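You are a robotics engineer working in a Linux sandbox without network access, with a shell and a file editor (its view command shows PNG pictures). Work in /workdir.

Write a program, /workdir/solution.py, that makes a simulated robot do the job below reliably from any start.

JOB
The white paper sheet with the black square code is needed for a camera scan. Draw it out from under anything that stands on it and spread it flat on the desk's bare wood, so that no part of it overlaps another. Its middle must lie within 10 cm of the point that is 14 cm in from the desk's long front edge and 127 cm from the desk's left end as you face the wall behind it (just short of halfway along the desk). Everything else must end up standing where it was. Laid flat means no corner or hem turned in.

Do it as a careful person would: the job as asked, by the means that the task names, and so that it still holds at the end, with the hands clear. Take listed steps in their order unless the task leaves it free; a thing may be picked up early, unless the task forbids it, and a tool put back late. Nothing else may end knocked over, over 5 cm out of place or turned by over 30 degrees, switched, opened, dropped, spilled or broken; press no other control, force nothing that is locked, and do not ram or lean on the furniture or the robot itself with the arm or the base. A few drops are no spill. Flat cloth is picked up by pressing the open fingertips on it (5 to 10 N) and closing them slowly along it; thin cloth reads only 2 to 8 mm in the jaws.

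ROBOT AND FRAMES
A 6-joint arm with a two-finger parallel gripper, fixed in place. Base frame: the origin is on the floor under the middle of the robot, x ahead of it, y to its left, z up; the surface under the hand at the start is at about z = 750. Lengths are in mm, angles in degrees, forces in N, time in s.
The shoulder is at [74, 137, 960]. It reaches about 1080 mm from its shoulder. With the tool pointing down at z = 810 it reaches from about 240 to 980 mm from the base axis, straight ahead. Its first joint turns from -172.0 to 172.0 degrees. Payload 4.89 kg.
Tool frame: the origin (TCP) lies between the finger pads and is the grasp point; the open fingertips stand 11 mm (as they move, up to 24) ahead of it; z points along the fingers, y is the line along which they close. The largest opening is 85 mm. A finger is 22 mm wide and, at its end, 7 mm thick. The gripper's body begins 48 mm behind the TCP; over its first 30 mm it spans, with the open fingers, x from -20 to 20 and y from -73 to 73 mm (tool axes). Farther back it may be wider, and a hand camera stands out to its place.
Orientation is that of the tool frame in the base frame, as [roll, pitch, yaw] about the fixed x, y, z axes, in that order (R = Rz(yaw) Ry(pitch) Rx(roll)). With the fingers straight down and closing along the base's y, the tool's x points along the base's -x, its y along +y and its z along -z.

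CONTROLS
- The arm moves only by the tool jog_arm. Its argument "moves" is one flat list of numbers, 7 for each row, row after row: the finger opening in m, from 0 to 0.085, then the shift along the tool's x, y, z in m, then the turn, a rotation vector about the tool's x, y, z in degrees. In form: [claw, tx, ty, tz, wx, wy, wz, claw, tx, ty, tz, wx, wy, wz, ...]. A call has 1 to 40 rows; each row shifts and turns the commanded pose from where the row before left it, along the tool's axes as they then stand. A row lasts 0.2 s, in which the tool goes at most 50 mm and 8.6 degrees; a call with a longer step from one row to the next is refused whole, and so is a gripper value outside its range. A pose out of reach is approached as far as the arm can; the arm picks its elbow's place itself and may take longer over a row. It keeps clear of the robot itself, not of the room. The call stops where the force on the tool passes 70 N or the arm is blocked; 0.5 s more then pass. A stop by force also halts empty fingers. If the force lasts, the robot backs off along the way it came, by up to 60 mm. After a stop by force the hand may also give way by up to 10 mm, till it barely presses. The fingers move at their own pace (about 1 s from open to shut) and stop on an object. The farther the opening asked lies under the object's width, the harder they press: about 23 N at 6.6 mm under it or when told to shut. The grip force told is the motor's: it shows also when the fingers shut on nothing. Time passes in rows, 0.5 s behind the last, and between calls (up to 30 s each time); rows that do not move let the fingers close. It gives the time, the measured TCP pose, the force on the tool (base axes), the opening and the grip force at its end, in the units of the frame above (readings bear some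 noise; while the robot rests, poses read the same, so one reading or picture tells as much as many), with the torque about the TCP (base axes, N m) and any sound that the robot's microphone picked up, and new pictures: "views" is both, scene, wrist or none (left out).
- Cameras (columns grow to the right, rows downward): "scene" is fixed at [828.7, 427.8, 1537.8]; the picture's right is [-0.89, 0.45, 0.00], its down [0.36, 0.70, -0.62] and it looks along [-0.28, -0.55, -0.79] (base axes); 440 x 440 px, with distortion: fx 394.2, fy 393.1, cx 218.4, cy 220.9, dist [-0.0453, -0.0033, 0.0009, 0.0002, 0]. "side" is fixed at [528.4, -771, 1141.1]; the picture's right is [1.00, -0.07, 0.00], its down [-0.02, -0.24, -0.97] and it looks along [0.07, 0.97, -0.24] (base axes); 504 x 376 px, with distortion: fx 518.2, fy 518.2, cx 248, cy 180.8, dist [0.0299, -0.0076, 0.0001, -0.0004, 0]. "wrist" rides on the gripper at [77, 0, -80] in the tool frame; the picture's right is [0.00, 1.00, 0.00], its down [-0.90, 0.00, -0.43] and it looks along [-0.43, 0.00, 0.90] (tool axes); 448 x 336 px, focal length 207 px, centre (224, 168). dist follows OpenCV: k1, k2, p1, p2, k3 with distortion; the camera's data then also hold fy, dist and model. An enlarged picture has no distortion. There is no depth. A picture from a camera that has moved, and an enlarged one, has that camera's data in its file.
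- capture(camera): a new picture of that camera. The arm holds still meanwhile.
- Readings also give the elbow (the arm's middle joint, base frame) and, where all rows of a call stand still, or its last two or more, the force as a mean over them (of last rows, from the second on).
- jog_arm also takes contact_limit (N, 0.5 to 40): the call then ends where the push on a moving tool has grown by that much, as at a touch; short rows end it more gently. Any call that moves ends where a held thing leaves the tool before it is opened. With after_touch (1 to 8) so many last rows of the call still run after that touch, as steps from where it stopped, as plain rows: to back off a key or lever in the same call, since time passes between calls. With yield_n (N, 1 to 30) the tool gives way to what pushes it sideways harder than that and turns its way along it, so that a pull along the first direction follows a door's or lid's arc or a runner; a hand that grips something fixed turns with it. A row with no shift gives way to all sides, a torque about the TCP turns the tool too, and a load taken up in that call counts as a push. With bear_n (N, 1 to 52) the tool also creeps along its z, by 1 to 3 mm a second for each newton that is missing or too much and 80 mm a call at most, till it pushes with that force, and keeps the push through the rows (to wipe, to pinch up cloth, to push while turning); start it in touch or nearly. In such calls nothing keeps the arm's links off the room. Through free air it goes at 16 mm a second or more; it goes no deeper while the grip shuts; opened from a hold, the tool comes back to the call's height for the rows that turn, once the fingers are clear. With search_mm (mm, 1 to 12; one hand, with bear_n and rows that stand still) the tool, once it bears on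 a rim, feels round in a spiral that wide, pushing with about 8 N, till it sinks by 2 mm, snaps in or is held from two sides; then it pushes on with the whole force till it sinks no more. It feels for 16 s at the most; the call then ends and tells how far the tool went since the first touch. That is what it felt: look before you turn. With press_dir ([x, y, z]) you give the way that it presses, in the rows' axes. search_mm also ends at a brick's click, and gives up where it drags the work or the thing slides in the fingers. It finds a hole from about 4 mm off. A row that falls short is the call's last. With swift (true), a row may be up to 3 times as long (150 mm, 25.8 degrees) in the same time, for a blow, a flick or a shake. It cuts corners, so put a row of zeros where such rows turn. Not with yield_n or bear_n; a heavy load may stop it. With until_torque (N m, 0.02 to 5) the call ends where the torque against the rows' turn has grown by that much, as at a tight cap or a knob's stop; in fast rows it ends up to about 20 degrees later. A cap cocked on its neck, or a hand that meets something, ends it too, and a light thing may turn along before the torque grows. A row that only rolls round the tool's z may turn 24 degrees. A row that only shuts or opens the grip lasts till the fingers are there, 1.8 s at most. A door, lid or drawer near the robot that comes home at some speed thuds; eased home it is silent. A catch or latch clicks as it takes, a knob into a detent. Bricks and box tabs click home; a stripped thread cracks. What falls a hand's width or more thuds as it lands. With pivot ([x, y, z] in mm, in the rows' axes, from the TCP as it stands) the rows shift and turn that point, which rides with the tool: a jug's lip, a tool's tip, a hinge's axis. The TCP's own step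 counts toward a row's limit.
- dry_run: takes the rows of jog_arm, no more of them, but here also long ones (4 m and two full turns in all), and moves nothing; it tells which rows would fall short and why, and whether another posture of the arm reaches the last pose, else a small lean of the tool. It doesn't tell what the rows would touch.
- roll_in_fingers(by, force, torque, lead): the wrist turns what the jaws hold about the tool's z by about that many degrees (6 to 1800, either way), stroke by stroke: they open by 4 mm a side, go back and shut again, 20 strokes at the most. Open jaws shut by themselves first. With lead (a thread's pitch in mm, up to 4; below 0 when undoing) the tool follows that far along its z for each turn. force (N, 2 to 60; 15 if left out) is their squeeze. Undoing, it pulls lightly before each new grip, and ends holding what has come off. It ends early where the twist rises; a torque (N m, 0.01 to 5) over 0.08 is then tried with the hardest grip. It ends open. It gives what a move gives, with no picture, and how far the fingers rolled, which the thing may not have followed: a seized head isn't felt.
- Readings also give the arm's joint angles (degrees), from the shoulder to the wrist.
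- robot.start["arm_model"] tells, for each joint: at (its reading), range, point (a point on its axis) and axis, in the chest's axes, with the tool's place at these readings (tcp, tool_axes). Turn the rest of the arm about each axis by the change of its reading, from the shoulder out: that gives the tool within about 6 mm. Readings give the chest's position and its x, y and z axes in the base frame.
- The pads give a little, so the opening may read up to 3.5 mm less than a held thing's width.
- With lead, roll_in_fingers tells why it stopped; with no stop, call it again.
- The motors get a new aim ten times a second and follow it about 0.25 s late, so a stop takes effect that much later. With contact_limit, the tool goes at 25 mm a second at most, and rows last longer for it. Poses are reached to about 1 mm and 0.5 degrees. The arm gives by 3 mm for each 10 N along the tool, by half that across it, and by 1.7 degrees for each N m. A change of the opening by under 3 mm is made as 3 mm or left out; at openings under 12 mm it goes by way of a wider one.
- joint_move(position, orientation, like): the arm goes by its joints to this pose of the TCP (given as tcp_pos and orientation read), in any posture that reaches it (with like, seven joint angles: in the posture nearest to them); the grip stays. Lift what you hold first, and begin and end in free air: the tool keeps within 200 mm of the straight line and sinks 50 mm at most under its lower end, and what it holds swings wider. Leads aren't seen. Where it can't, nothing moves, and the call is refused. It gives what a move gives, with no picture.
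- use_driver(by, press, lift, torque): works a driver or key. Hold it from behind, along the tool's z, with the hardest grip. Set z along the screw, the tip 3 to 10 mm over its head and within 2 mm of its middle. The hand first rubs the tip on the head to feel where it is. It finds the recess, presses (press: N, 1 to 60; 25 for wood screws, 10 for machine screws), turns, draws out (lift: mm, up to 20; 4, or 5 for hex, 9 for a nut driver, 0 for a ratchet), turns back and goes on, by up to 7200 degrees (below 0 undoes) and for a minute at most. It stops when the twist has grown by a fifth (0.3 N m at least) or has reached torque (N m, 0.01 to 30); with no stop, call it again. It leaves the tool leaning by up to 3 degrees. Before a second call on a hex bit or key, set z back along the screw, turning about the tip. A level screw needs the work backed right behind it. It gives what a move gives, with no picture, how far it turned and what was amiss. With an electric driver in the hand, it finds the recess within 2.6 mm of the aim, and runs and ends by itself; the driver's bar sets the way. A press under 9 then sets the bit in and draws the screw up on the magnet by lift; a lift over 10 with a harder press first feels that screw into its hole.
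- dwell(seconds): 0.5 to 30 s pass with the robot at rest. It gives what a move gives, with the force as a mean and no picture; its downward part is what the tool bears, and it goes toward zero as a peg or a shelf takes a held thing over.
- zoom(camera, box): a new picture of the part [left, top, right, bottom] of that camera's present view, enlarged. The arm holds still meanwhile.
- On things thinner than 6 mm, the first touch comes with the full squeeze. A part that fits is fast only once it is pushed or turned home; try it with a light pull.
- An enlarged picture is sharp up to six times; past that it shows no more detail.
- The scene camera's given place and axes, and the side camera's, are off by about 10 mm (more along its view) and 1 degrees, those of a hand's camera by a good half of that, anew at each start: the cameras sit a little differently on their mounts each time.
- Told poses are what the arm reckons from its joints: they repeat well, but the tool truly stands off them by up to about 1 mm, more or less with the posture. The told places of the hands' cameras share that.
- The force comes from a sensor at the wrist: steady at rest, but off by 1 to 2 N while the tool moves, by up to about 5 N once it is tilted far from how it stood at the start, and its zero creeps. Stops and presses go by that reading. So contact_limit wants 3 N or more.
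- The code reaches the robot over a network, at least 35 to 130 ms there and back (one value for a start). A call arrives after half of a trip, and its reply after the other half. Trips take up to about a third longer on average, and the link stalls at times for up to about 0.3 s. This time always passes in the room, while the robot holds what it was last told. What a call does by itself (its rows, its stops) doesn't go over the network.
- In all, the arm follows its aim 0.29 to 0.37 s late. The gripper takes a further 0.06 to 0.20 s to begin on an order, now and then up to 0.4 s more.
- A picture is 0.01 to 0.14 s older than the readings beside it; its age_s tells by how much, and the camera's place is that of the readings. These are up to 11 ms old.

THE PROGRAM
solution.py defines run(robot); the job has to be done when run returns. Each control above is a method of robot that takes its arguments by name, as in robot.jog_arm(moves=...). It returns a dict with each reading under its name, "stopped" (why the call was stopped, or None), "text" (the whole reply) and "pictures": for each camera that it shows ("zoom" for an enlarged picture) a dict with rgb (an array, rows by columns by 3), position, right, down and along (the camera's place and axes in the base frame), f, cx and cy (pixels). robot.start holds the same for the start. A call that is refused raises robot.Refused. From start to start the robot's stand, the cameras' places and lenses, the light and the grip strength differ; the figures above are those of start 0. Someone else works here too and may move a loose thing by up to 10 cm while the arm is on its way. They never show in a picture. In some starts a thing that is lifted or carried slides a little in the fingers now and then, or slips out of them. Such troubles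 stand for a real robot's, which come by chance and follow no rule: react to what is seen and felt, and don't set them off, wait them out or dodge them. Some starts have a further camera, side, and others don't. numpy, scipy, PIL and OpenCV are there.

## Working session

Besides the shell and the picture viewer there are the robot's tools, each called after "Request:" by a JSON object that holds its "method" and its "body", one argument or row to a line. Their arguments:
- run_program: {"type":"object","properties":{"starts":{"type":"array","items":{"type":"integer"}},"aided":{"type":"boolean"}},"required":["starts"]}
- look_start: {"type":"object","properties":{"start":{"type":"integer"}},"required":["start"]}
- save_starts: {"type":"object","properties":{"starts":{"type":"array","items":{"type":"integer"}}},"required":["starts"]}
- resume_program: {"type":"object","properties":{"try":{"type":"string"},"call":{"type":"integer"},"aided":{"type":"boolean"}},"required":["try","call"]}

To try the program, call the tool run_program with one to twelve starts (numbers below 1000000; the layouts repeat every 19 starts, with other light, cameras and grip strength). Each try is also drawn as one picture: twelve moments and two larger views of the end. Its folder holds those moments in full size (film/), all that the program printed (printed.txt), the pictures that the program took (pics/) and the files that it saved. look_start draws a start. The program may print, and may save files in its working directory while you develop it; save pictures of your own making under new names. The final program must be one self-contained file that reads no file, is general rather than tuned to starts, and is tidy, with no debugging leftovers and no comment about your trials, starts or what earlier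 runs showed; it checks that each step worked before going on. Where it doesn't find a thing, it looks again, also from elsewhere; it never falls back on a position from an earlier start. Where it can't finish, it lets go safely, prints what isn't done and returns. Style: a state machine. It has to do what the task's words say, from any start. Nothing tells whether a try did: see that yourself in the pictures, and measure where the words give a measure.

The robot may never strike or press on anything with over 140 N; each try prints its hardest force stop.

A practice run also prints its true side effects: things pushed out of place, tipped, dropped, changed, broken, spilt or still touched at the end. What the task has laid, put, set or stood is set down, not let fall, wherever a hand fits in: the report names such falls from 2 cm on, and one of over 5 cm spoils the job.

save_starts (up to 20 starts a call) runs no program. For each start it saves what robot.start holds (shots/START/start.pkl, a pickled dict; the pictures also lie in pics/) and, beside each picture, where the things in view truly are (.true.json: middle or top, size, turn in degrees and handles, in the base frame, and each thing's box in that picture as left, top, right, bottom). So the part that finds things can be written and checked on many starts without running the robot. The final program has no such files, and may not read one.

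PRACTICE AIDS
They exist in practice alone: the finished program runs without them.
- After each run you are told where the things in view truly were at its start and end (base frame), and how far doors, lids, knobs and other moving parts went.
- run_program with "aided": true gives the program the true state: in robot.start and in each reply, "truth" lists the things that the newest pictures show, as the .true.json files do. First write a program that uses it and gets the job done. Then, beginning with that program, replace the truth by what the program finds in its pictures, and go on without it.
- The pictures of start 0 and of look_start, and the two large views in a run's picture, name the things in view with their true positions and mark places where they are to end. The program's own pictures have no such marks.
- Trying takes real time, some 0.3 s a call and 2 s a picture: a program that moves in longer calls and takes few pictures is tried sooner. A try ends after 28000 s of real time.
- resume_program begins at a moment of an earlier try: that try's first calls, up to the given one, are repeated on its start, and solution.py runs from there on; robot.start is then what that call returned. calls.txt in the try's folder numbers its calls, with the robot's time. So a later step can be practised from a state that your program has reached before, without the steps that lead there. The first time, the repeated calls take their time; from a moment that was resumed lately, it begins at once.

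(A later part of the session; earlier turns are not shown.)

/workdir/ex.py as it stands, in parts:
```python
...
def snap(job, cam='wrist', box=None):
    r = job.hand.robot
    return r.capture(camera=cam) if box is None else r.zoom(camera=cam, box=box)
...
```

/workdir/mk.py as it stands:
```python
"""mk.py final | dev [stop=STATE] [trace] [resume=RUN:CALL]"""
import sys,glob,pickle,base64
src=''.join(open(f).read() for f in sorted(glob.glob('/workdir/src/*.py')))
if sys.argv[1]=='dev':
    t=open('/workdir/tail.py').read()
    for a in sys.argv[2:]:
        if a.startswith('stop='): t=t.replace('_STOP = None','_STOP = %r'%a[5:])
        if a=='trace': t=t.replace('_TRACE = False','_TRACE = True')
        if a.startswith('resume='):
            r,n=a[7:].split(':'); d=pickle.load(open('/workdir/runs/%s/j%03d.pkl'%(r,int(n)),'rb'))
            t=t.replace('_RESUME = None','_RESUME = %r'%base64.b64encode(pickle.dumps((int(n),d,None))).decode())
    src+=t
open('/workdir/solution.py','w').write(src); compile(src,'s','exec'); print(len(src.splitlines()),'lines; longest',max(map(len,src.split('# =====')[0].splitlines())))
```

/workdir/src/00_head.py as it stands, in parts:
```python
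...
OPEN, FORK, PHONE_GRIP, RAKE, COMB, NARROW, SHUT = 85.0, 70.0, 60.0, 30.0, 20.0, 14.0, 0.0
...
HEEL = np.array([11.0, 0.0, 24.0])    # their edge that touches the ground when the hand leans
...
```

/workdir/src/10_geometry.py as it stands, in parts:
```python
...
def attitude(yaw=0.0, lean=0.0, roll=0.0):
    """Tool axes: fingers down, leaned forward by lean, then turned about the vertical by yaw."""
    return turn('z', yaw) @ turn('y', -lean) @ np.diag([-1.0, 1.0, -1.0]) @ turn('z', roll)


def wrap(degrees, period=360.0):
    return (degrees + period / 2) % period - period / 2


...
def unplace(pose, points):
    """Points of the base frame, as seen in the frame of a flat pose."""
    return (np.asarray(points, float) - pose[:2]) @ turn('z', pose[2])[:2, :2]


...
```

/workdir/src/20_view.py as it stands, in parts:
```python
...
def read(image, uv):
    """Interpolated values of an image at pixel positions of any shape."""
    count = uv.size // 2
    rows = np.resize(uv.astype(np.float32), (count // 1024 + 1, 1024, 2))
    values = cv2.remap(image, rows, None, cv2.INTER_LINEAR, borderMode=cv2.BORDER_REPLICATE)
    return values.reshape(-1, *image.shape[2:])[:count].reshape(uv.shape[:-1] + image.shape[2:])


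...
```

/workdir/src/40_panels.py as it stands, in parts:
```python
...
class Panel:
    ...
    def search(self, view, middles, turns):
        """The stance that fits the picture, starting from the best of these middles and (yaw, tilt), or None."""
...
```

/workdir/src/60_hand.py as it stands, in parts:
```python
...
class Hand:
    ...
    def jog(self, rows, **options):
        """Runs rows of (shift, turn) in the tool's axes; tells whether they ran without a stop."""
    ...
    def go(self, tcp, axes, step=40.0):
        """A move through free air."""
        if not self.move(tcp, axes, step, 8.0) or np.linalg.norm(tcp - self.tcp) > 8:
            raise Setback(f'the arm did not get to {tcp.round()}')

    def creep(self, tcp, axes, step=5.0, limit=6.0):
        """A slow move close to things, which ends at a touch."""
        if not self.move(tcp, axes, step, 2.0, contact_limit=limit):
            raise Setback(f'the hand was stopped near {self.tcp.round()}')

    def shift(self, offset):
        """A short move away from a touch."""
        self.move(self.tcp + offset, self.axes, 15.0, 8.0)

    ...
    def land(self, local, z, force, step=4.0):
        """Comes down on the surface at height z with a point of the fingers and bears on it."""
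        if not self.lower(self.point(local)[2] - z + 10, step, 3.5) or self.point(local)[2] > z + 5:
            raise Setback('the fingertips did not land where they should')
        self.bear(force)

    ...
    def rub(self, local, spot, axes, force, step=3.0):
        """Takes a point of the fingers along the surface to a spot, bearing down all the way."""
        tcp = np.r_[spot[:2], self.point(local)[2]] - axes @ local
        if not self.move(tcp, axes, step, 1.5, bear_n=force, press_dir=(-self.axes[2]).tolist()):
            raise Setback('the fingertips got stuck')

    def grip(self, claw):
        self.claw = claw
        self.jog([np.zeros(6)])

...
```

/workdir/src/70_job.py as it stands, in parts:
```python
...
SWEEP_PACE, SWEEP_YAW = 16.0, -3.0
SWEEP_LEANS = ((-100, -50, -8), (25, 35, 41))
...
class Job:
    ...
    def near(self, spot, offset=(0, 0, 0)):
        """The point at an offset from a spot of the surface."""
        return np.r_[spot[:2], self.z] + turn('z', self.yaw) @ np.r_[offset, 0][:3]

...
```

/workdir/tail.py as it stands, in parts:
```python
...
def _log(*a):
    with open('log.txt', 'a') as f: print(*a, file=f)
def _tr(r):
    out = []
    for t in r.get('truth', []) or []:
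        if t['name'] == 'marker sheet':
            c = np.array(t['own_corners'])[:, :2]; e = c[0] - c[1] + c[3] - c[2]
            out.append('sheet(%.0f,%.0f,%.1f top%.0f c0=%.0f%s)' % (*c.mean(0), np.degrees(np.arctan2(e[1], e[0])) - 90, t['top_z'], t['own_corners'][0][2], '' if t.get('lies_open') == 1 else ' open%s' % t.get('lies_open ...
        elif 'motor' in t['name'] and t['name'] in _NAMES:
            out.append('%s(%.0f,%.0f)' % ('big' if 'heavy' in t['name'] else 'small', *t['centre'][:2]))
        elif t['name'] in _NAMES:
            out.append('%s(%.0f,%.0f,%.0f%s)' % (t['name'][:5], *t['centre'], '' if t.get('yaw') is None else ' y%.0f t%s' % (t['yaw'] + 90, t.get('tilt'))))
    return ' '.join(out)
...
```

```bash
cd /workdir && ls runs/056_start241/j*.pkl | tr '\n' ' '; sed -n 98,128p runs/055_start241/calls.txt | tr '\n' ';'; echo; grep -n "^ *\(9[6-9]\|1[01][0-9]\|12[0-5]\) " runs/056_start241/log.txt | cut -d: -f2 | cut -c1-120; cat ex.py; cat > solution.py <<'E'
def run(robot):
    r = robot.capture(camera='wrist')
    print(robot.start['tcp_pos'], [(t['name'], t.get('centre'), t.get('yaw')) for t in r.get('truth', []) if 'wire' in t['name']])
    print([t for t in r.get('truth', []) if 'black' in t['name']])
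E
```

```text
runs/056_start241/j000.pkl runs/056_start241/j002.pkl runs/056_start241/j015.pkl runs/056_start241/j019.pkl runs/056_start241/j027.pkl runs/056_start241/j064.pkl runs/056_start241/j066.pkl runs/056_start241/j083.pkl runs/056_start241/j092.pkl runs/056_start241/j094.pkl runs/056_start241/j096.pkl runs/056_start241/j127.pkl runs/056_start241/j147.pkl runs/056_start241/j167.pkl runs/056_start241/j171.pkl 98 158.9 s zoom;99 163.7 s jog_arm;100 171.0 s jog_arm;101 172.6 s jog_arm;102 174.5 s jog_arm;103 175.9 s jog_arm;104 178.7 s jog_arm;105 179.6 s jog_arm;106 180.8 s jog_arm;107 182.7 s jog_arm;108 184.1 s jog_arm;109 186.9 s jog_arm;110 187.9 s jog_arm;111 189.1 s jog_arm;112 191.1 s jog_arm;113 192.4 s jog_arm;114 195.2 s jog_arm;115 196.2 s jog_arm;116 199.7 s jog_arm;117 201.8 s jog_arm;118 203.2 s jog_arm;119 205.3 s jog_arm;120 207.5 s jog_arm;121 209.7 s jog_arm;122 211.9 s jog_arm;123 212.8 s jog_arm;124 214.8 s jog_arm;125 217.3 s jog_arm;126 220.1 s jog_arm;127 220.2 s zoom;128 222.7 s jog_arm;
 96 zoom sheet(782,-34,-27.0 top754 c0=753) video(813,74,793 y-4 t73) big(1034,-36) small(856,-206) black(876,-28,754) r
 97 162.0 jog [877.1, -23.3, 994.4] [-180.0, 0.1, -176.7] F [-1.1, 0.0, 0.1] op 85.1 0.1    
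 98 zoom sheet(782,-34,-27.0 top754 c0=753) big(1034,-36) small(856,-206) video(813,74,793 y-4 t73) black(876,-28,754) r
 99 167.0 jog [902.1, -21.3, 962.3] [-180.0, 0.0, 177.5] F [0.1, -0.4, 1.0] op 20.0 0.0    
100 174.3 jog [902.1, -21.1, 797.8] [180.0, -0.1, 177.0] F [-1.4, 0.0, 1.6] op 20.0 0.1 {'contact_limit'
101 175.9 jog [891.8, -22.5, 784.7] [-180.0, 0.0, 177.5] F [-0.3, 0.2, 1.5] op 20.0 0.0 {'contact_limit'
102 177.8 jog [891.8, -22.6, 778.8] [-180.0, -0.1, 177.5] F [-0.3, -0.2, 1.7] op 20.0 0.1 {'contact_limit'
103 179.1 jog [891.8, -22.6, 778.7] [-180.0, 0.0, 177.5] F [-0.3, -0.4, 3.2] op 20.0 0.1 {'bear_n'
104 181.9 jog [914.6, -21.6, 778.7] [-180.0, 0.2, 177.0] F [-0.6, -0.2, 1.0] op 20.0 0.0 {'bear_n'
105 182.8 jog [914.4, -21.6, 786.0] [-180.0, 0.3, 177.0] F [-0.3, -0.1, 0.8] op 20.0 0.0    
106 184.0 jog [907.9, -22.5, 786.1] [180.0, -0.2, 177.5] F [-0.4, 0.3, 0.6] op 20.0 0.0 {'contact_limit'
107 185.9 jog [907.8, -22.7, 778.7] [180.0, -0.2, 177.5] F [0.1, 0.6, 2.2] op 20.0 0.1 {'contact_limit'
108 187.3 jog [907.8, -22.7, 778.6] [180.0, -0.2, 177.5] F [-0.1, 0.2, 3.5] op 20.0 0.2 {'bear_n'
109 190.1 jog [930.4, -22.0, 778.7] [180.0, 0.0, 177.0] F [-1.6, 0.0, 2.2] op 20.0 0.5 {'bear_n'
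110 191.0 jog [930.4, -22.1, 785.6] [180.0, 0.1, 177.0] F [0.4, -0.2, 0.4] op 20.0 0.0    
111 192.2 jog [923.2, -21.6, 785.5] [180.0, 0.1, 177.5] F [-0.3, -0.2, 0.4] op 20.0 0.1 {'contact_limit'
112 194.0 jog [923.7, -21.6, 778.7] [180.0, 0.1, 177.5] F [0.0, 0.5, 2.2] op 20.0 0.0 {'contact_limit'
113 195.4 jog [923.7, -21.6, 778.6] [180.0, 0.1, 177.5] F [0.0, 0.2, 3.6] op 20.0 0.1 {'bear_n'
114 198.2 jog [947.7, -20.5, 778.7] [-179.9, 0.0, 177.5] F [-1.0, -0.3, 2.6] op 20.0 0.2 {'bear_n'
115 199.1 jog [947.5, -20.4, 785.2] [180.0, 0.1, 177.5] F [-0.3, -0.1, 0.6] op 20.0 0.1    
116 202.7 jog [927.8, -21.2, 788.4] [179.9, 26.0, 177.2] F [-2.0, 0.4, 1.4] op 20.0 0.1 {'contact_limit'
117 204.6 jog [927.6, -20.9, 779.5] [179.9, 26.0, 177.2] F [-1.9, 1.0, 1.9] op 20.0 0.0 {'contact_limit'
118 206.0 jog [927.6, -20.9, 779.4] [-180.0, 26.0, 177.2] F [-2.1, 1.1, 4.1] op 20.0 0.1 {'bear_n'
119 208.2 jog [947.4, -19.9, 779.2] [-180.0, 30.6, 177.1] F [-2.5, 0.8, 1.7] op 20.0 0.0 {'bear_n'
120 210.3 jog [965.6, -20.2, 778.8] [-180.0, 34.7, 177.6] F [-2.7, 1.0, 2.0] op 20.0 0.0 {'bear_n'
121 212.5 jog [986.1, -19.9, 778.7] [180.0, 37.9, 177.2] F [-3.2, 1.6, 2.0] op 20.0 0.0 {'bear_n'
122 214.7 jog [1006.3, -19.9, 778.3] [-180.0, 41.3, 177.3] F [-3.5, 1.4, 1.8] op 20.0 0.1 {'bear_n'
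123 215.7 jog [1006.4, -19.9, 785.6] [-180.0, 41.3, 177.3] F [-3.0, 1.3, 2.2] op 20.0 0.0    
124 217.6 jog [931.2, -20.6, 800.4] [179.6, 5.1, -179.7] F [-0.4, -0.2, 1.2] op 20.0 0.0    
125 220.2 jog [910.0, -20.7, 963.7] [-179.9, -0.2, -179.6] F [-0.8, 0.0, -0.1] op 20.0 0.0    
"""ex.py resume=RUN:CALL file : builds solution.py = program + dev wrapper whose job.run is replaced by experiment(job) from file"""
import sys,subprocess
subprocess.run(['python','mk.py','dev']+[a for a in sys.argv[1:] if not a.endswith('.py')],check=True)
s=open('solution.py').read().replace("    job.run()\n","    experiment(job)\n")
s+='''
def snap(job, cam='wrist', box=None):
    r = job.hand.robot
    return r.capture(camera=cam) if box is None else r.zoom(camera=cam, box=box)
def scene_box(job, p, half=37):
    pic = job.hand.robot._r.capture(camera='scene')['pictures']['scene'] if not hasattr(job,'_sc') else job._sc
    if not hasattr(job,'_sc'): job.hand.robot.n += 1
    job._sc = pic
    u, v = View(pic, np.zeros(6)).pixels(np.array(p, float))
    return [int(u-half), int(v-half), int(u+half), int(v+half)]
'''+open([a for a in sys.argv[1:] if a.endswith('.py')][0]).read()
open('solution.py','w').write(s); compile(s,'s','exec')
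```

Request:
{"method": "resume_program", "body": {
  "try": "055_start241",
  "call": 114,
  "aided": true
}}

```text
start 241: the program ran to its end; ended at 195 s after 1 calls; force stops 0; side effects: phone was pushed out of place; black jumper was pushed out of place; red jumper is still touched; black jumper is still touched; picture: runs/057_start241/film.png
truly, at the start (base frame, mm): marker sheet middle [917.0, -37.0, 753.0], its own corners [[877.0, 140.0, 753.0], [763.0, -134.0, 753.0], [957.0, -215.0, 753.0], [1071.0, 60.0, 754.0]], 100% lying open; desk front strip top [600.0, -420.0, 750.0], turned -90.0 degrees; propeller nut middle [659.0, 297.0, 907.0], turned -90.0 degrees; aisle side heavy motor middle [659.0, 297.0, 860.0], turned to -0.0 degrees (shut 0.0, open 360.0); usb stick middle [844.0, 195.0, 758.0], turned -4.0 degrees
truly, at the end (base frame, mm): marker sheet middle [784.0, -30.0, 752.0], its own corners [[752.0, 148.0, 756.0], [626.0, -121.0, 750.0], [817.0, -209.0, 753.0], [942.0, 60.0, 753.0]], 100% lying open; desk front strip top [600.0, -420.0, 750.0], turned -90.0 degrees; red jumper wire middle [931.0, -25.0, 754.0]; black jumper wire middle [925.0, -22.0, 757.0]; desk mat middle [983.0, -128.0, 751.0], turned -88.0 degrees; inner heavy motor middle [1034.0, -36.0, 864.0], turned to 0.0 degrees (shut 0.0, open 360.0); receiver stand middle [850.0, 77.0, 770.0], turned to 58.0 degrees (shut 0.0, open 58.0); propeller nut middle [1034.0, -36.0, 911.0], turned -90.0 degrees; inner whip aerial middle [832.0, 36.0, 875.0], turned to -0.2 degrees (shut 0.0, open 75.0); video receiver middle [811.0, 78.0, 793.0], turned -92.0 degrees; outer whip aerial middle [835.0, 112.0, 877.0], turned to -0.2 degrees (shut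 0.0, open 75.0); aisle side small motor middle [856.0, -206.0, 857.0], turned to -0.0 degrees (shut 0.0, open 360.0); long-legged drone middle [1014.0, -232.0, 828.0], turned -90.0 degrees; aisle side propeller middle [850.0, -190.0, 870.0], turned -90.0 degrees; cream flight battery middle [983.0, -190.0, 881.0], turned -90.0 degrees; usb stick middle [843.0, 195.0, 758.0], turned -4.0 degrees
truly, parts that move: aisle side heavy motor turns from 0 (shut) to 360 (open) degrees: -0 at the start, -0 to -0 on the way, 0 at the end; aisle side small motor turns from 0 (shut) to 360 (open) degrees: 0 at the start, 0 to 0 on the way, -0 at the end; battery strap turns from 0 (shut) to 150 (open) degrees: -0 at the start, -0 to -0 on the way, -0 at the end; phone stand turns from 0 (shut) to 44 (open) degrees: 44 at the start, 43.8 to 44 on the way, 43.8 at the end; outer small motor turns from 0 (shut) to 360 (open) degrees: -0 at the start, -0 to -0 on the way, -0 at the end; inner whip aerial turns from 0 (shut) to 75 (open) degrees: -0 at the start, -0.2 to -0 on the way, -0.2 at the end; outer whip aerial turns from 0 (shut) to 75 (open) degrees: -0 at the start, -0.2 to -0 on the way, -0.2 at the end; inner heavy motor turns from 0 (shut) to 360 (open) degrees: -0 at the start, -0 to -0 on the way, 0 at the end
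[947.9, -20.7, 778.7] [('red jumper wire', [931.0, -25.0, 754.0], None), ('black jumper wire', [925.0, -22.0, 757.0], None)]
[{'name': 'black jumper wire', 'centre': [925.0, -22.0, 757.0], 'corners': [[917.0, 29.0, 758.0], [917.0, 29.0, 758.0], [903.0, -69.0, 763.0], [903.0, -69.0, 763.0]], 'top_z': 763.0}]
```

```bash
cd /workdir && python - <<'E'
s=open('tail.py').read()
old="        elif t['name'] in _NAMES:\n"
new="""        elif 'wire' in t['name'] and t['name'] in _NAMES:
            c = np.array(t['corners']); e = c[0] - c[2]
            out.append('%s(%.0f,%.0f,%.0f a%.0f top%.0f)' % (t['name'][:5], *t['centre'], wrap(np.degrees(np.arctan2(e[1], e[0])) - 90, 180), t['top_z']))
        elif t['name'] in _NAMES:
"""
assert old in s
open('tail.py','w').write(s.replace(old,new))
E
cat > e1.py <<'E'
def experiment(job):
    hand = job.hand; hand.claw = COMB
    end = min((job.home[w] for w in job.wires), key=job.depth)
    lane = np.r_[job.near(end, (0, -3))[:2], job.yaw]
    heel = lambda ahead, up=0.0: job.near(lane, (ahead, 0, up))
    leaning = lambda ahead: attitude(job.yaw + SWEEP_YAW, np.interp(ahead, *SWEEP_LEANS))
    ahead = unplace(lane, np.array([927.8, -21]))[0]
    _log('lane', lane, ahead)
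    snap(job)
    hand.shift([0, 0, 8]); snap(job)
    hand.creep(heel(ahead, 8) - leaning(ahead) @ HEEL, leaning(ahead)); snap(job)
    hand.land(HEEL, job.z, 4.0, step=2.0); snap(job)
    for halt in np.linspace(ahead, -8, 5)[1:]:
        hand.rub(HEEL, heel(halt), leaning(halt), 4.0)
E
cp runs/056_start241/j096.pkl runs/056_start241/j114.pkl; python - <<'E'
import pickle
p='/workdir/runs/056_start241/j114.pkl'; d=pickle.load(open(p,'rb')); d['claw']=20.0; pickle.dump(d,open(p,'wb'))
E
python ex.py trace resume=056_start241:114 e1.py
```

```text
1318 lines; longest 113
```

Request:
{"method": "resume_program", "body": {
  "try": "055_start241",
  "call": 114,
  "aided": true
}}

```text
start 241: the program ran to its end; ended at 213 s after 13 calls; force stops 0; side effects: phone was pushed out of place; black jumper is still touched; picture: runs/058_start241/film.png
truly, at the start (base frame, mm): marker sheet middle [917.0, -37.0, 753.0], its own corners [[877.0, 140.0, 753.0], [763.0, -134.0, 753.0], [957.0, -215.0, 753.0], [1071.0, 60.0, 754.0]], 100% lying open; desk front strip top [600.0, -420.0, 750.0], turned -90.0 degrees; propeller nut middle [659.0, 297.0, 907.0], turned -90.0 degrees; aisle side heavy motor middle [659.0, 297.0, 860.0], turned to -0.0 degrees (shut 0.0, open 360.0); usb stick middle [844.0, 195.0, 758.0], turned -4.0 degrees
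truly, at the end (base frame, mm): marker sheet middle [784.0, -30.0, 752.0], its own corners [[752.0, 148.0, 756.0], [626.0, -121.0, 750.0], [817.0, -209.0, 753.0], [942.0, 60.0, 753.0]], 100% lying open; desk front strip top [600.0, -420.0, 750.0], turned -90.0 degrees; black jumper wire middle [1002.0, -21.0, 754.0]; red jumper wire middle [1007.0, -26.0, 754.0]; inner heavy motor middle [1034.0, -36.0, 864.0], turned to 0.0 degrees (shut 0.0, open 360.0); desk mat middle [983.0, -128.0, 751.0], turned -88.0 degrees; propeller nut middle [1034.0, -36.0, 911.0], turned -90.0 degrees; battery adapter middle [1162.0, -48.0, 757.0], turned -90.0 degrees; receiver stand middle [850.0, 77.0, 770.0], turned to 58.0 degrees (shut 0.0, open 58.0); radio transmitter middle [1169.0, 92.0, 794.0], turned -90.0 degrees; inner whip aerial middle [832.0, 36.0, 875.0], turned to -0.2 degrees (shut 0.0, open 75.0); long-legged drone middle [1014.0, -232.0, 828.0], turned -90.0 degrees; video receiver middle [811.0, 78.0, 793.0], turned -92.0 degrees; cream flight battery middle [984.0, -190.0, 881.0], turned -90.0 degrees; outer whip aerial middle [835.0, 112.0, 877.0], turned to -0.2 degrees (shut 0.0, open 75.0); battery strap middle [1008.0, -233.0, 901.0], turned to -0.0 degrees (shut 0.0, open 150.0)
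truly, parts that move: aisle side heavy motor turns from 0 (shut) to 360 (open) degrees: -0 at the start, -0 to -0 on the way, -0 at the end; inner heavy motor turns from 0 (shut) to 360 (open) degrees: 0 at the start, 0 to 0 on the way, 0 at the end; receiver stand turns from 0 (shut) to 58 (open) degrees: 58 at the start, 58 to 58 on the way, 58 at the end; inner whip aerial turns from 0 (shut) to 75 (open) degrees: -0.2 at the start, -0.2 to -0.2 on the way, -0.2 at the end; outer whip aerial turns from 0 (shut) to 75 (open) degrees: -0.2 at the start, -0.2 to -0.2 on the way, -0.2 at the end; aisle side small motor turns from 0 (shut) to 360 (open) degrees: -0 at the start, -0 to -0 on the way, -0 at the end; battery strap turns from 0 (shut) to 150 (open) degrees: -0 at the start, -0 to -0 on the way, -0 at the end
```

```bash
cd /workdir && python - <<'E'
import re
for l in open('runs/058_start241/log.txt'):
    print(l[:75].rstrip(), ' '.join(re.findall(r'(?:black|red j)\(.*?\)',l)))
E
```

```text
lane [1021.6  -19.9    0.3] -93.7697160813178 
116 capture sheet(784,-30,-25.0 top756 c0=756) red j(931,-25,754 a-8 top755 red j(931,-25,754 a-8 top755) black(926,-22,757 a-9 top763)
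117 197.2 jog [948.0, -20.6, 785.5] [179.6, -0.1, 177.5] F [-0.5, 0.0, 0.3] 
118 capture sheet(784,-30,-25.0 top756 c0=756) black(926,-22,761 a-9 top772 black(926,-22,761 a-9 top772) red j(931,-25,754 a-8 top755)
119 200.9 jog [926.6, -20.9, 789.0] [179.9, 26.4, 177.3] F [-1.9, 0.0, 1.3] black(918,-22,758 a-14 top764) red j(931,-25,754 a-8 top755)
120 capture sheet(784,-30,-25.0 top756 c0=756) black(918,-22,758 a-14 top76 black(918,-22,758 a-14 top763) red j(931,-25,754 a-8 top755)
121 203.1 jog [926.4, -21.2, 779.9] [179.9, 26.3, 177.2] F [-1.5, 0.5, 3.1] red j(931,-25,754 a-8 top755) black(918,-22,755 a-14 top757)
122 204.4 jog [926.3, -21.2, 779.7] [179.9, 26.4, 177.2] F [-1.3, 0.9, 4.2] red j(931,-25,754 a-8 top755) black(918,-22,755 a-14 top759)
123 capture sheet(784,-30,-25.0 top756 c0=756) red j(931,-25,754 a-8 top755 red j(931,-25,754 a-8 top755) black(918,-22,755 a-14 top759)
124 206.7 jog [947.0, -20.0, 779.7] [-179.9, 30.5, 177.4] F [-2.7, 0.6, 2.7 black(940,-21,755 a-13 top757) red j(944,-25,754 a-8 top755)
125 208.8 jog [965.8, -20.1, 779.6] [179.9, 34.5, 177.3] F [-3.3, 0.9, 2.6] black(960,-21,755 a-14 top757) red j(964,-25,754 a-9 top755)
126 211.0 jog [986.5, -19.5, 779.1] [-179.8, 38.0, 177.1] F [-4.4, 1.1, 2.9 black(982,-21,754 a-14 top756) red j(987,-26,754 a-10 top755)
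127 213.1 jog [1005.2, -20.1, 778.7] [180.0, 41.4, 177.5] F [-3.2, 1.3, 2.7 black(1002,-21,754 a-14 top756) red j(1007,-26,754 a-11 top755)
```

```bash
cd /workdir && python - <<'E'
import re,glob
for run in sorted(glob.glob('runs/04[56]_start*')+glob.glob('runs/054_start*')):
    on=False; out=[]; first=None; n=0
    for l in open(run+'/log.txt'):
        if l.startswith('==='):
            on='RETURN_WIRES' in l; n+=on
        if on and n==1 and "'bear_n': 3" in l:
            m=re.match(r'\s*(\d+) \S+ jog \[(.*?)\]',l); p=[float(x) for x in m.group(2).split(',')]
            b=re.search(r'black\((\d+),(-?\d+),(\d+)',l); r=re.search(r'red j\((\d+),(-?\d+),(\d+)',l)
            if first is None: first=(p,b,r)
            f=lambda w:'%s%s'%(w.group(1)[1:],{'754':'','755':"'"}.get(w.group(3),'^'+w.group(3)[2])) if w else '?'
            out.append('%.0f:%s/%s'%(p[0]%100,f(b),f(r)))
        if on and n==1 and "'bear_n': 4" in l and out and not out[-1].startswith('L'):
            m=re.match(r'\s*(\d+) \S+ jog \[(.*?)\]',l); p=[float(x) for x in m.group(2).split(',')]
            out.append('L%.0f'%(p[0]%100))
    print(run[5:].ljust(12),'dy %4.0f'%(first[0][1]-float(first[1].group(2))) if first[1] else '',' '.join(out),'visits',n)
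E
```

```text
045_start0   dy    3 91:78/89 14:00/08 7:00'/08 30:15/22 24:16'/23' 47:35^6/44' L27 visits 2
045_start11  dy    3 92:79/90 15:00/07 8:00'/07 32:15/19' 24:15/19 48:31/36' L29 visits 2
045_start13  dy    3 91:78/88 14:99/08' 8:99/08' 31:17/26 24:17'/26' 47:34'/43' L28 visits 2
045_start3   dy    3 91:77/88 14:99/06 7:99/06 29:10/18 23:10/18 46:25/34 L27 visits 2
045_start5   dy    5 90:74/86 12:95/04 5:95/04 28:07'/19 22:07/19 44:17/29 L24 visits 2
045_start7   dy    4 92:78/89 15:99/06 8:99/07 32:14'/22' 24:14/22 47:29/38 L27 visits 2
046_start1   dy    4 91:77'/88 14:99/06 7:99'/06 30:11'/17 22:11/17 46:26/32' L27 visits 2
046_start2   dy    2 91:76/87 16:98/05 8:98/05 31:12/20' 24:12/20 46:25'/33' L28 visits 2
046_start4   dy    6 90:79/90 13:00'/07 7:00/07 29:14/20 22:14/20 44:26/31 L26 visits 2
046_start6   dy    3 90:76/87 12:98/07' 5:98/07 28:13/23 22:13/23 45:29/40 L25 visits 2
046_start8   dy    4 88:75/86 12:95/03 4:95/03 28:10/17 21:10/17 44:17/28 L25 visits 2
046_start9   dy   -9 92:80/83 15:00/02 8:00/03' 31:19/22' L13 visits 2
054_start10  dy    5 89:74'/85 13:95/02 5:95/02 28:13/21 20:13/21 45:27/36 L26 visits 2
054_start12  dy    7 90:75'/86 13:96/03 6:96/03 30:14'/20 23:14'/20 45:30'/35 L27 visits 2
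054_start14  dy    6 91:79/90 15:01/08' 7:01/08 31:16/23 23:16/23 47:31/37 L28 visits 2
054_start15  dy    4 91:78/89 15:98/06 8:98'/06 32:13/21 24:13/21 46:26'/34' L27 visits 2
054_start16  dy    6 91:77'/87 15:98'/06 8:98'/06 30:09/17 23:09/17 47:21/33 L28 visits 2
054_start17  dy    6 89:75/86 12:95/02 5:95/02 27:10'/16 20:11'/16 44:25'/32 L25 visits 2
```

```bash
cd /workdir && python - <<'E'
import pickle,cv2,numpy as np
ims=[]
for n in (116,118,120):
    p=pickle.load(open(f'runs/058_start241/v{n}.pkl','rb'))
    im=p['rgb'][120:270,135:315].astype(np.float32)
    im=255*(im/255)**0.6
    ims.append(cv2.resize(im.astype(np.uint8),None,fx=2.8,fy=2.8,interpolation=cv2.INTER_CUBIC))
cv2.imwrite('pics/w.png',np.hstack(ims)[...,::-1])
E
```

```text
(no output)
```

View /workdir/pics/w.png

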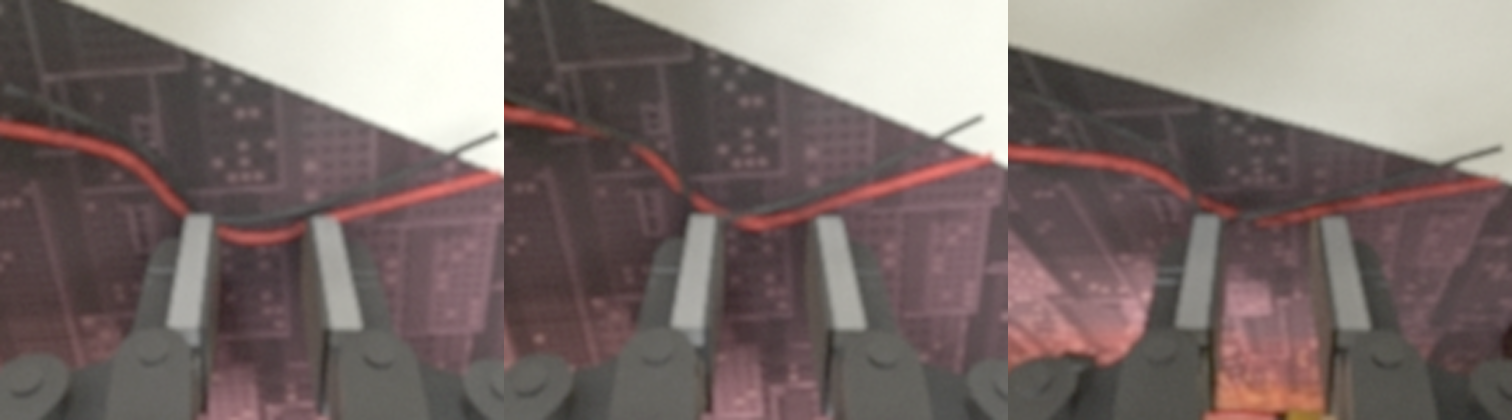

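```bash
cd /workdir && cat > e1.py <<'E'
def experiment(job):
    hand = job.hand; hand.claw = COMB
    end = min((job.home[w] for w in job.wires), key=job.depth)
    lane = np.r_[job.near(end, (0, -3))[:2], job.yaw]
    heel = lambda ahead, up=0.0: job.near(lane, (ahead, 0, up))
    snap(job)
    hand.shift([0, 0, 8]); snap(job)
    hand.go(heel(-90, 47), attitude(job.yaw, 5), step=15); snap(job)
    hand.go(heel(-112, 210), attitude(job.yaw), step=20); snap(job)
    hand.grip(OPEN); snap(job)
E
cp runs/056_start241/j114.pkl runs/056_start241/j122.pkl; python ex.py trace resume=056_start241:122 e1.py
```

```text
1318 lines; longest 113
```

Request:
{"method": "resume_program", "body": {
  "try": "055_start241",
  "call": 122,
  "aided": true
}}

```text
start 241: the program ran to its end; ended at 221 s after 10 calls; force stops 0; side effects: phone was pushed out of place; black jumper was pushed out of place; picture: runs/059_start241/film.png
truly, at the start (base frame, mm): marker sheet middle [917.0, -37.0, 753.0], its own corners [[877.0, 140.0, 753.0], [763.0, -134.0, 753.0], [957.0, -215.0, 753.0], [1071.0, 60.0, 754.0]], 100% lying open; desk front strip top [600.0, -420.0, 750.0], turned -90.0 degrees; propeller nut middle [659.0, 297.0, 907.0], turned -90.0 degrees; aisle side heavy motor middle [659.0, 297.0, 860.0], turned to -0.0 degrees (shut 0.0, open 360.0); usb stick middle [844.0, 195.0, 758.0], turned -4.0 degrees
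truly, at the end (base frame, mm): marker sheet middle [784.0, -30.0, 752.0], its own corners [[752.0, 148.0, 756.0], [626.0, -121.0, 750.0], [817.0, -209.0, 753.0], [942.0, 60.0, 753.0]], 100% lying open; desk front strip top [600.0, -420.0, 750.0], turned -90.0 degrees; inner whip aerial middle [832.0, 36.0, 875.0], turned to -0.2 degrees (shut 0.0, open 75.0); propeller nut middle [1034.0, -36.0, 911.0], turned -90.0 degrees; inner heavy motor middle [1034.0, -36.0, 864.0], turned to 0.0 degrees (shut 0.0, open 360.0); receiver power button middle [810.0, 16.0, 825.0], slid to -0.0 (shut 0.0, open 1.0); outer whip aerial middle [835.0, 112.0, 877.0], turned to -0.2 degrees (shut 0.0, open 75.0); receiver search button middle [805.0, 16.0, 811.0], slid to -0.0 (shut 0.0, open 1.0); inner small motor middle [1071.0, -82.0, 857.0], turned to -0.0 degrees (shut 0.0, open 360.0); lock nut middle [856.0, -206.0, 877.0], turned -90.0 degrees; aisle side propeller middle [850.0, -190.0, 870.0], turned -90.0 degrees; aisle side small motor middle [856.0, -206.0, 857.0], turned to -0.0 degrees (shut 0.0, open 360.0); video receiver middle [811.0, 78.0, 793.0], turned -92.0 degrees; black jumper wire middle [878.0, -95.0, 755.0]; receiver stand middle [850.0, 77.0, 770.0], turned to 58.0 degrees (shut 0.0, open 58.0); red jumper wire middle [1004.0, -25.0, 754.0]
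truly, parts that move: aisle side heavy motor turns from 0 (shut) to 360 (open) degrees: -0 at the start, -0 to -0 on the way, -0 at the end; inner heavy motor turns from 0 (shut) to 360 (open) degrees: 0 at the start, 0 to 0 on the way, 0 at the end; receiver stand turns from 0 (shut) to 58 (open) degrees: 58 at the start, 58 to 58 on the way, 58 at the end; inner whip aerial turns from 0 (shut) to 75 (open) degrees: -0.2 at the start, -0.2 to -0.2 on the way, -0.2 at the end; outer whip aerial turns from 0 (shut) to 75 (open) degrees: -0.2 at the start, -0.2 to -0.2 on the way, -0.2 at the end; aisle side small motor turns from 0 (shut) to 360 (open) degrees: -0 at the start, -0 to -0 on the way, -0 at the end; battery strap turns from 0 (shut) to 150 (open) degrees: -0 at the start, -0 to -0 on the way, -0 at the end; receiver power button slides from 0 (shut) to 1 (open) mm: -0 at the start, -0 to -0 on the way, -0 at the end
```

```bash
cd /workdir && python - <<'E'
import re,glob,pickle,cv2,numpy as np
for l in open('runs/059_start241/log.txt'):
    print(l[:45].rstrip(), ' '.join(re.findall(r'(?:black|red j)\(.*?\)',l)))
ims=[]
for f in sorted(glob.glob('runs/059_start241/v*.pkl'))[:4]:
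    p=pickle.load(open(f,'rb'))
    im=p['rgb'][60:300,110:340].astype(np.float32)
    im=255*(im/255)**0.6
    ims.append(cv2.resize(im.astype(np.uint8),None,fx=1.65,fy=1.65,interpolation=cv2.INTER_CUBIC))
cv2.imwrite('pics/w.png',np.hstack(ims)[...,::-1])
E
```

```text
124 capture sheet(784,-30,-25.0 top756 c0=756 black(1001,-21,758 a-32 top762) red j(1004,-25,754 a-19 top757)
125 213.9 jog [1006.3, -19.5, 787.9] [179.9, 
126 capture sheet(784,-30,-25.0 top756 c0=756 black(1001,-20,762 a-38 top775) red j(1004,-25,754 a-19 top755)
127 216.0 jog [931.3, -19.9, 800.0] [-179.6, 
128 capture sheet(784,-30,-25.0 top756 c0=756 black(930,-21,768 a78 top778) red j(1004,-25,754 a-19 top755)
129 218.6 jog [909.9, -21.3, 963.2] [179.9, - 
130 capture sheet(784,-30,-25.0 top756 c0=756 black(894,-38,921 a65 top943) red j(1004,-25,754 a-19 top755)
131 220.7 jog [909.9, -21.2, 963.1] [179.9, - 
132 capture sheet(784,-30,-25.0 top756 c0=756 black(878,-95,755 a-48 top758) red j(1004,-25,754 a-19 top755)
```

View /workdir/pics/w.png

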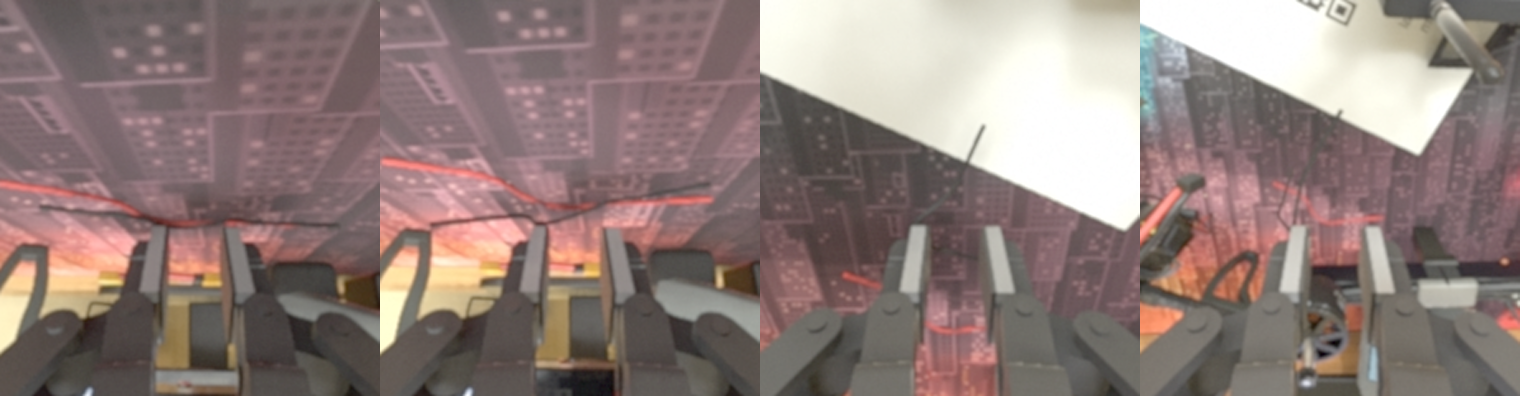

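```bash
cd /workdir && cat > e1.py <<'E'
def experiment(job):
    hand = job.hand; hand.claw = COMB
    def probe(label):
        hand.shift([0, 0, 8]); _log('#', label); snap(job); hand.shift([0, 0, -8])
    hand.shift([0, 0, 3])
    hand.grip(26); hand.grip(20); probe('26')
    hand.grip(36); hand.grip(20); probe('36')
    hand.grip(50); hand.grip(20); probe('50')
    hand.shift([0, 0, 4])
    down = lambda v: np.r_[np.array(v, float) @ hand.axes, 0, 0, 0]
    hand.jog([down([0, 0, 12]), down([0, 0, -12]), down([0, 0, 12]), down([0, 0, -12])], swift=True); probe('shake')
    hand.grip(70); hand.grip(20); probe('70')
E
python ex.py trace resume=056_start241:122 e1.py; cat > wl.sh <<'E'
#!/bin/bash
python - "$@" <<'P'
import sys,re
for run in sys.argv[1:]:
  for l in open(f'/workdir/runs/{run}/log.txt'):
    w=' '.join(sorted(re.findall(r'(?:black|red j)\(.*?\)',l)))
    if l.startswith('#'): print(l.rstrip(),end=' ')
    elif 'capture' in l or 'zoom' in l: print(w)
P
E
chmod +x wl.sh
```

```text
1318 lines; longest 113
```

Request:
{"method": "resume_program", "body": {
  "try": "055_start241",
  "call": 122,
  "aided": true
}}

```text
start 241: the program ran to its end; ended at 238 s after 27 calls; force stops 0; side effects: phone was pushed out of place; black jumper is still touched; picture: runs/060_start241/film.png
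truly, at the start (base frame, mm): marker sheet middle [917.0, -37.0, 753.0], its own corners [[877.0, 140.0, 753.0], [763.0, -134.0, 753.0], [957.0, -215.0, 753.0], [1071.0, 60.0, 754.0]], 100% lying open; desk front strip top [600.0, -420.0, 750.0], turned -90.0 degrees; propeller nut middle [659.0, 297.0, 907.0], turned -90.0 degrees; aisle side heavy motor middle [659.0, 297.0, 860.0], turned to -0.0 degrees (shut 0.0, open 360.0); usb stick middle [844.0, 195.0, 758.0], turned -4.0 degrees
truly, at the end (base frame, mm): marker sheet middle [784.0, -30.0, 752.0], its own corners [[752.0, 148.0, 756.0], [626.0, -121.0, 750.0], [817.0, -209.0, 753.0], [942.0, 60.0, 753.0]], 100% lying open; desk front strip top [600.0, -420.0, 750.0], turned -90.0 degrees; black jumper wire middle [1004.0, -20.0, 759.0]; red jumper wire middle [1004.0, -25.0, 754.0]; inner heavy motor middle [1034.0, -36.0, 864.0], turned to 0.0 degrees (shut 0.0, open 360.0); desk mat middle [983.0, -128.0, 751.0], turned -88.0 degrees; propeller nut middle [1034.0, -36.0, 911.0], turned -90.0 degrees; battery adapter middle [1162.0, -48.0, 757.0], turned -90.0 degrees; receiver stand middle [850.0, 77.0, 770.0], turned to 58.0 degrees (shut 0.0, open 58.0); radio transmitter middle [1169.0, 92.0, 794.0], turned -90.0 degrees; inner whip aerial middle [832.0, 36.0, 875.0], turned to -0.2 degrees (shut 0.0, open 75.0); long-legged drone middle [1014.0, -232.0, 828.0], turned -90.0 degrees; video receiver middle [811.0, 78.0, 793.0], turned -92.0 degrees; cream flight battery middle [983.0, -190.0, 881.0], turned -90.0 degrees; outer whip aerial middle [835.0, 112.0, 877.0], turned to -0.2 degrees (shut 0.0, open 75.0); battery strap middle [1008.0, -233.0, 901.0], turned to -0.0 degrees (shut 0.0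, open 150.0)
truly, parts that move: aisle side heavy motor turns from 0 (shut) to 360 (open) degrees: -0 at the start, -0 to -0 on the way, -0 at the end; inner heavy motor turns from 0 (shut) to 360 (open) degrees: 0 at the start, 0 to 0 on the way, 0 at the end; receiver stand turns from 0 (shut) to 58 (open) degrees: 58 at the start, 58 to 58 on the way, 58 at the end; inner whip aerial turns from 0 (shut) to 75 (open) degrees: -0.2 at the start, -0.2 to -0.2 on the way, -0.2 at the end; outer whip aerial turns from 0 (shut) to 75 (open) degrees: -0.2 at the start, -0.2 to -0.2 on the way, -0.2 at the end; battery strap turns from 0 (shut) to 150 (open) degrees: -0 at the start, -0 to -0 on the way, -0 at the end; inner small motor turns from 0 (shut) to 360 (open) degrees: -0 at the start, -0 to -0 on the way, -0 at the end
```

```bash
cd /workdir && ./wl.sh 060_start241
```

```text
# 26 black(1001,-21,762 a-43 top777) red j(1004,-25,754 a-19 top755)
# 36 black(1001,-21,762 a-43 top777) red j(1004,-25,754 a-19 top755)
# 50 black(1001,-21,762 a-43 top777) red j(1004,-25,754 a-20 top755)
# shake black(1004,-20,764 a-47 top770) red j(1004,-25,754 a-20 top755)
# 70 black(1003,-21,763 a-46 top770) red j(1004,-25,754 a-20 top755)
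```

```bash
cd /workdir && cat > e1.py <<'E'
def experiment(job):
    hand = job.hand; hand.claw = COMB
    _log('# landed'); snap(job)
    hand.shift([0, 0, 8]); _log('# lifted'); snap(job)
    hand.shift([0, 0, 8]); _log('# lifted'); snap(job)
E
cp runs/056_start241/j114.pkl runs/056_start241/j113.pkl; python ex.py trace resume=056_start241:113 e1.py
```

```text
1318 lines; longest 113
```

Request:
{"method": "resume_program", "body": {
  "try": "055_start241",
  "call": 113,
  "aided": true
}}

```text
start 241: the program ran to its end; ended at 196 s after 6 calls; force stops 0; side effects: phone was pushed out of place; picture: runs/061_start241/film.png
truly, at the start (base frame, mm): marker sheet middle [917.0, -37.0, 753.0], its own corners [[877.0, 140.0, 753.0], [763.0, -134.0, 753.0], [957.0, -215.0, 753.0], [1071.0, 60.0, 754.0]], 100% lying open; desk front strip top [600.0, -420.0, 750.0], turned -90.0 degrees; propeller nut middle [659.0, 297.0, 907.0], turned -90.0 degrees; aisle side heavy motor middle [659.0, 297.0, 860.0], turned to -0.0 degrees (shut 0.0, open 360.0); usb stick middle [844.0, 195.0, 758.0], turned -4.0 degrees
truly, at the end (base frame, mm): marker sheet middle [784.0, -30.0, 752.0], its own corners [[751.0, 148.0, 756.0], [626.0, -121.0, 750.0], [817.0, -209.0, 753.0], [942.0, 60.0, 753.0]], 100% lying open; desk front strip top [600.0, -420.0, 750.0], turned -90.0 degrees; red jumper wire middle [916.0, -24.0, 754.0]; black jumper wire middle [907.0, -23.0, 754.0]; receiver stand middle [850.0, 77.0, 770.0], turned to 58.0 degrees (shut 0.0, open 58.0); desk mat middle [983.0, -128.0, 751.0], turned -88.0 degrees; inner heavy motor middle [1034.0, -36.0, 864.0], turned to 0.0 degrees (shut 0.0, open 360.0); inner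 whip aerial middle [832.0, 36.0, 875.0], turned to -0.2 degrees (shut 0.0, open 75.0); video receiver middle [811.0, 78.0, 793.0], turned -92.0 degrees; propeller nut middle [1034.0, -36.0, 911.0], turned -90.0 degrees; outer whip aerial middle [835.0, 112.0, 877.0], turned to -0.2 degrees (shut 0.0, open 75.0); aisle side small motor middle [856.0, -206.0, 857.0], turned to -0.0 degrees (shut 0.0, open 360.0); aisle side propeller middle [850.0, -190.0, 870.0], turned -90.0 degrees; usb stick middle [843.0, 195.0, 758.0], turned -4.0 degrees; long-legged drone middle [1014.0, -232.0, 828.0], turned -90.0 degrees; cream flight battery middle [983.0, -190.0, 881.0], turned -90.0 degrees
truly, parts that move: aisle side heavy motor turns from 0 (shut) to 360 (open) degrees: -0 at the start, -0 to -0 on the way, 0 at the end; aisle side small motor turns from 0 (shut) to 360 (open) degrees: 0 at the start, 0 to 0 on the way, -0 at the end; battery strap turns from 0 (shut) to 150 (open) degrees: -0 at the start, -0 to -0 on the way, -0 at the end; phone stand turns from 0 (shut) to 44 (open) degrees: 44 at the start, 43.8 to 44 on the way, 43.8 at the end; outer small motor turns from 0 (shut) to 360 (open) degrees: -0 at the start, -0 to -0 on the way, -0 at the end; inner whip aerial turns from 0 (shut) to 75 (open) degrees: -0 at the start, -0.2 to -0 on the way, -0.2 at the end; outer whip aerial turns from 0 (shut) to 75 (open) degrees: -0 at the start, -0.2 to -0 on the way, -0.2 at the end; inner heavy motor turns from 0 (shut) to 360 (open) degrees: -0 at the start, -0 to -0 on the way, 0 at the end
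```

```bash
cd /workdir && ./wl.sh 061_start241; python - <<'E'
import re,glob,pickle,cv2,numpy as np
ims=[]
for f in sorted(glob.glob('runs/061_start241/v*.pkl'))[:3]:
    p=pickle.load(open(f,'rb'))
    im=p['rgb'][150:240,165:285].astype(np.float32)
    im=255*(im/255)**0.6
    ims.append(cv2.resize(im.astype(np.uint8),None,fx=4,fy=4,interpolation=cv2.INTER_CUBIC))
cv2.imwrite('pics/w.png',np.hstack(ims)[...,::-1])
E
```

```text
# landed black(907,-23,754 a-9 top754) red j(916,-24,754 a-17 top754)
# lifted black(907,-23,754 a-9 top754) red j(916,-24,754 a-15 top754)
# lifted black(907,-23,754 a-9 top754) red j(916,-24,754 a-15 top754)
```

View /workdir/pics/w.png

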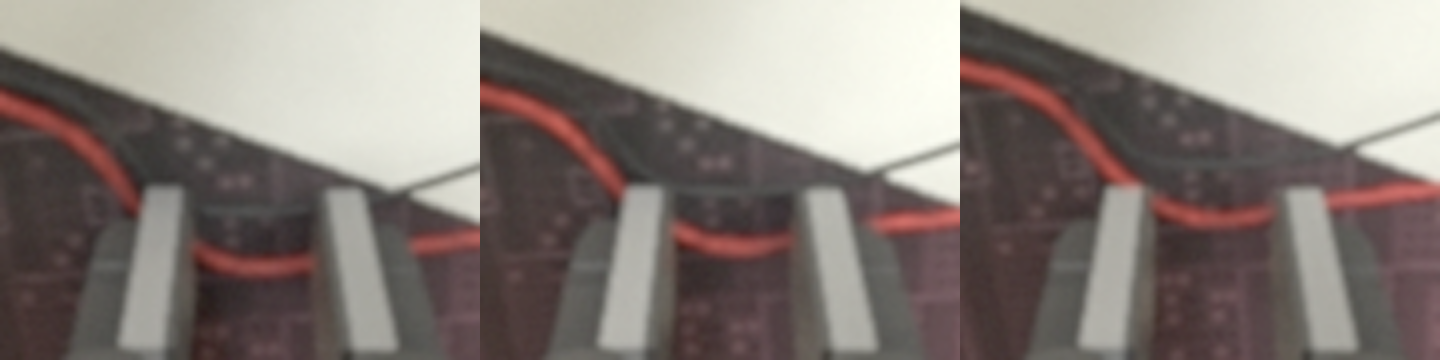

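```bash
cd /workdir && cat > e1.py <<'E'
LEAN, IN = 5.0, 9.0
def experiment(job):
    hand = job.hand
    end = min((job.home[w] for w in job.wires), key=job.depth)
    start = min((job.seen[w] for w in job.wires), key=job.depth)
    lane = np.r_[job.near(end, (0, -3))[:2], job.yaw]
    ahead, aside = unplace(lane, start[:2])
    _log('lane', lane, ahead, aside, start)
    heel = lambda ahead, up=0.0: job.near(lane, (ahead, np.interp(ahead, (-140, -80), (np.clip(aside, -4, 4), 0)), up))
    axes = attitude(job.yaw + SWEEP_YAW, LEAN)
    hand.claw = COMB
    hand.go(heel(-120, 210), attitude(job.yaw + SWEEP_YAW))
    hand.creep(heel(-120, 45), axes)
    ahead -= IN
    hand.creep(heel(ahead, 8) - axes @ HEEL, axes)
    hand.land(HEEL, job.z, 3.0, step=2.0)
    for k in range(6):
        ahead += 9
        hand.rub(HEEL, heel(ahead), axes, 3.0, step=2.5)
    hand.shift([0, 0, 8]); snap(job)
E
cp runs/056_start241/j096.pkl runs/056_start241/j098.pkl; python ex.py trace resume=056_start241:98 e1.py
cat > wh.sh <<'E'
#!/bin/bash
python - "$@" <<'P'
import sys,re,numpy as np
from scipy.spatial.transform import Rotation as R
for run in sys.argv[1:]:
    print('##',run); on=True
    for l in open(f'/workdir/runs/{run}/log.txt'):
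        if l.startswith('==='): on='RETURN_WIRES' in l
        if not on: continue
        w=' '.join(sorted(re.findall(r'(?:black|red j)\(.*?\)',l))).replace('black','b').replace('red j','r'); s=re.search(r'sheet\((\S+)',l); s=s.group(1) if s else ''
        m=re.match(r'\s*(\d+) \S+ jog \[(.*?)\] \[(.*?)\] F \[(.*?)\] op (\S+)',l)
        if m and 'bear_n' in l:
            p,o,f=([float(x) for x in m.group(k).split(',')] for k in (2,3,4))
            h=np.array(p)+R.from_euler('xyz',o,degrees=True).apply([11,0,24])
            print(m.group(1),'heel %.1f,%.1f,%.1f lean %.0f F%.0f'%(*h,o[1],f[2]),w,s)
        elif 'capture' in l or 'zoom' in l: print('   see',w,s)
        elif l.startswith(('#','lane')): print(l.rstrip())
P
E
chmod +x wh.sh
```

```text
1318 lines; longest 113
```

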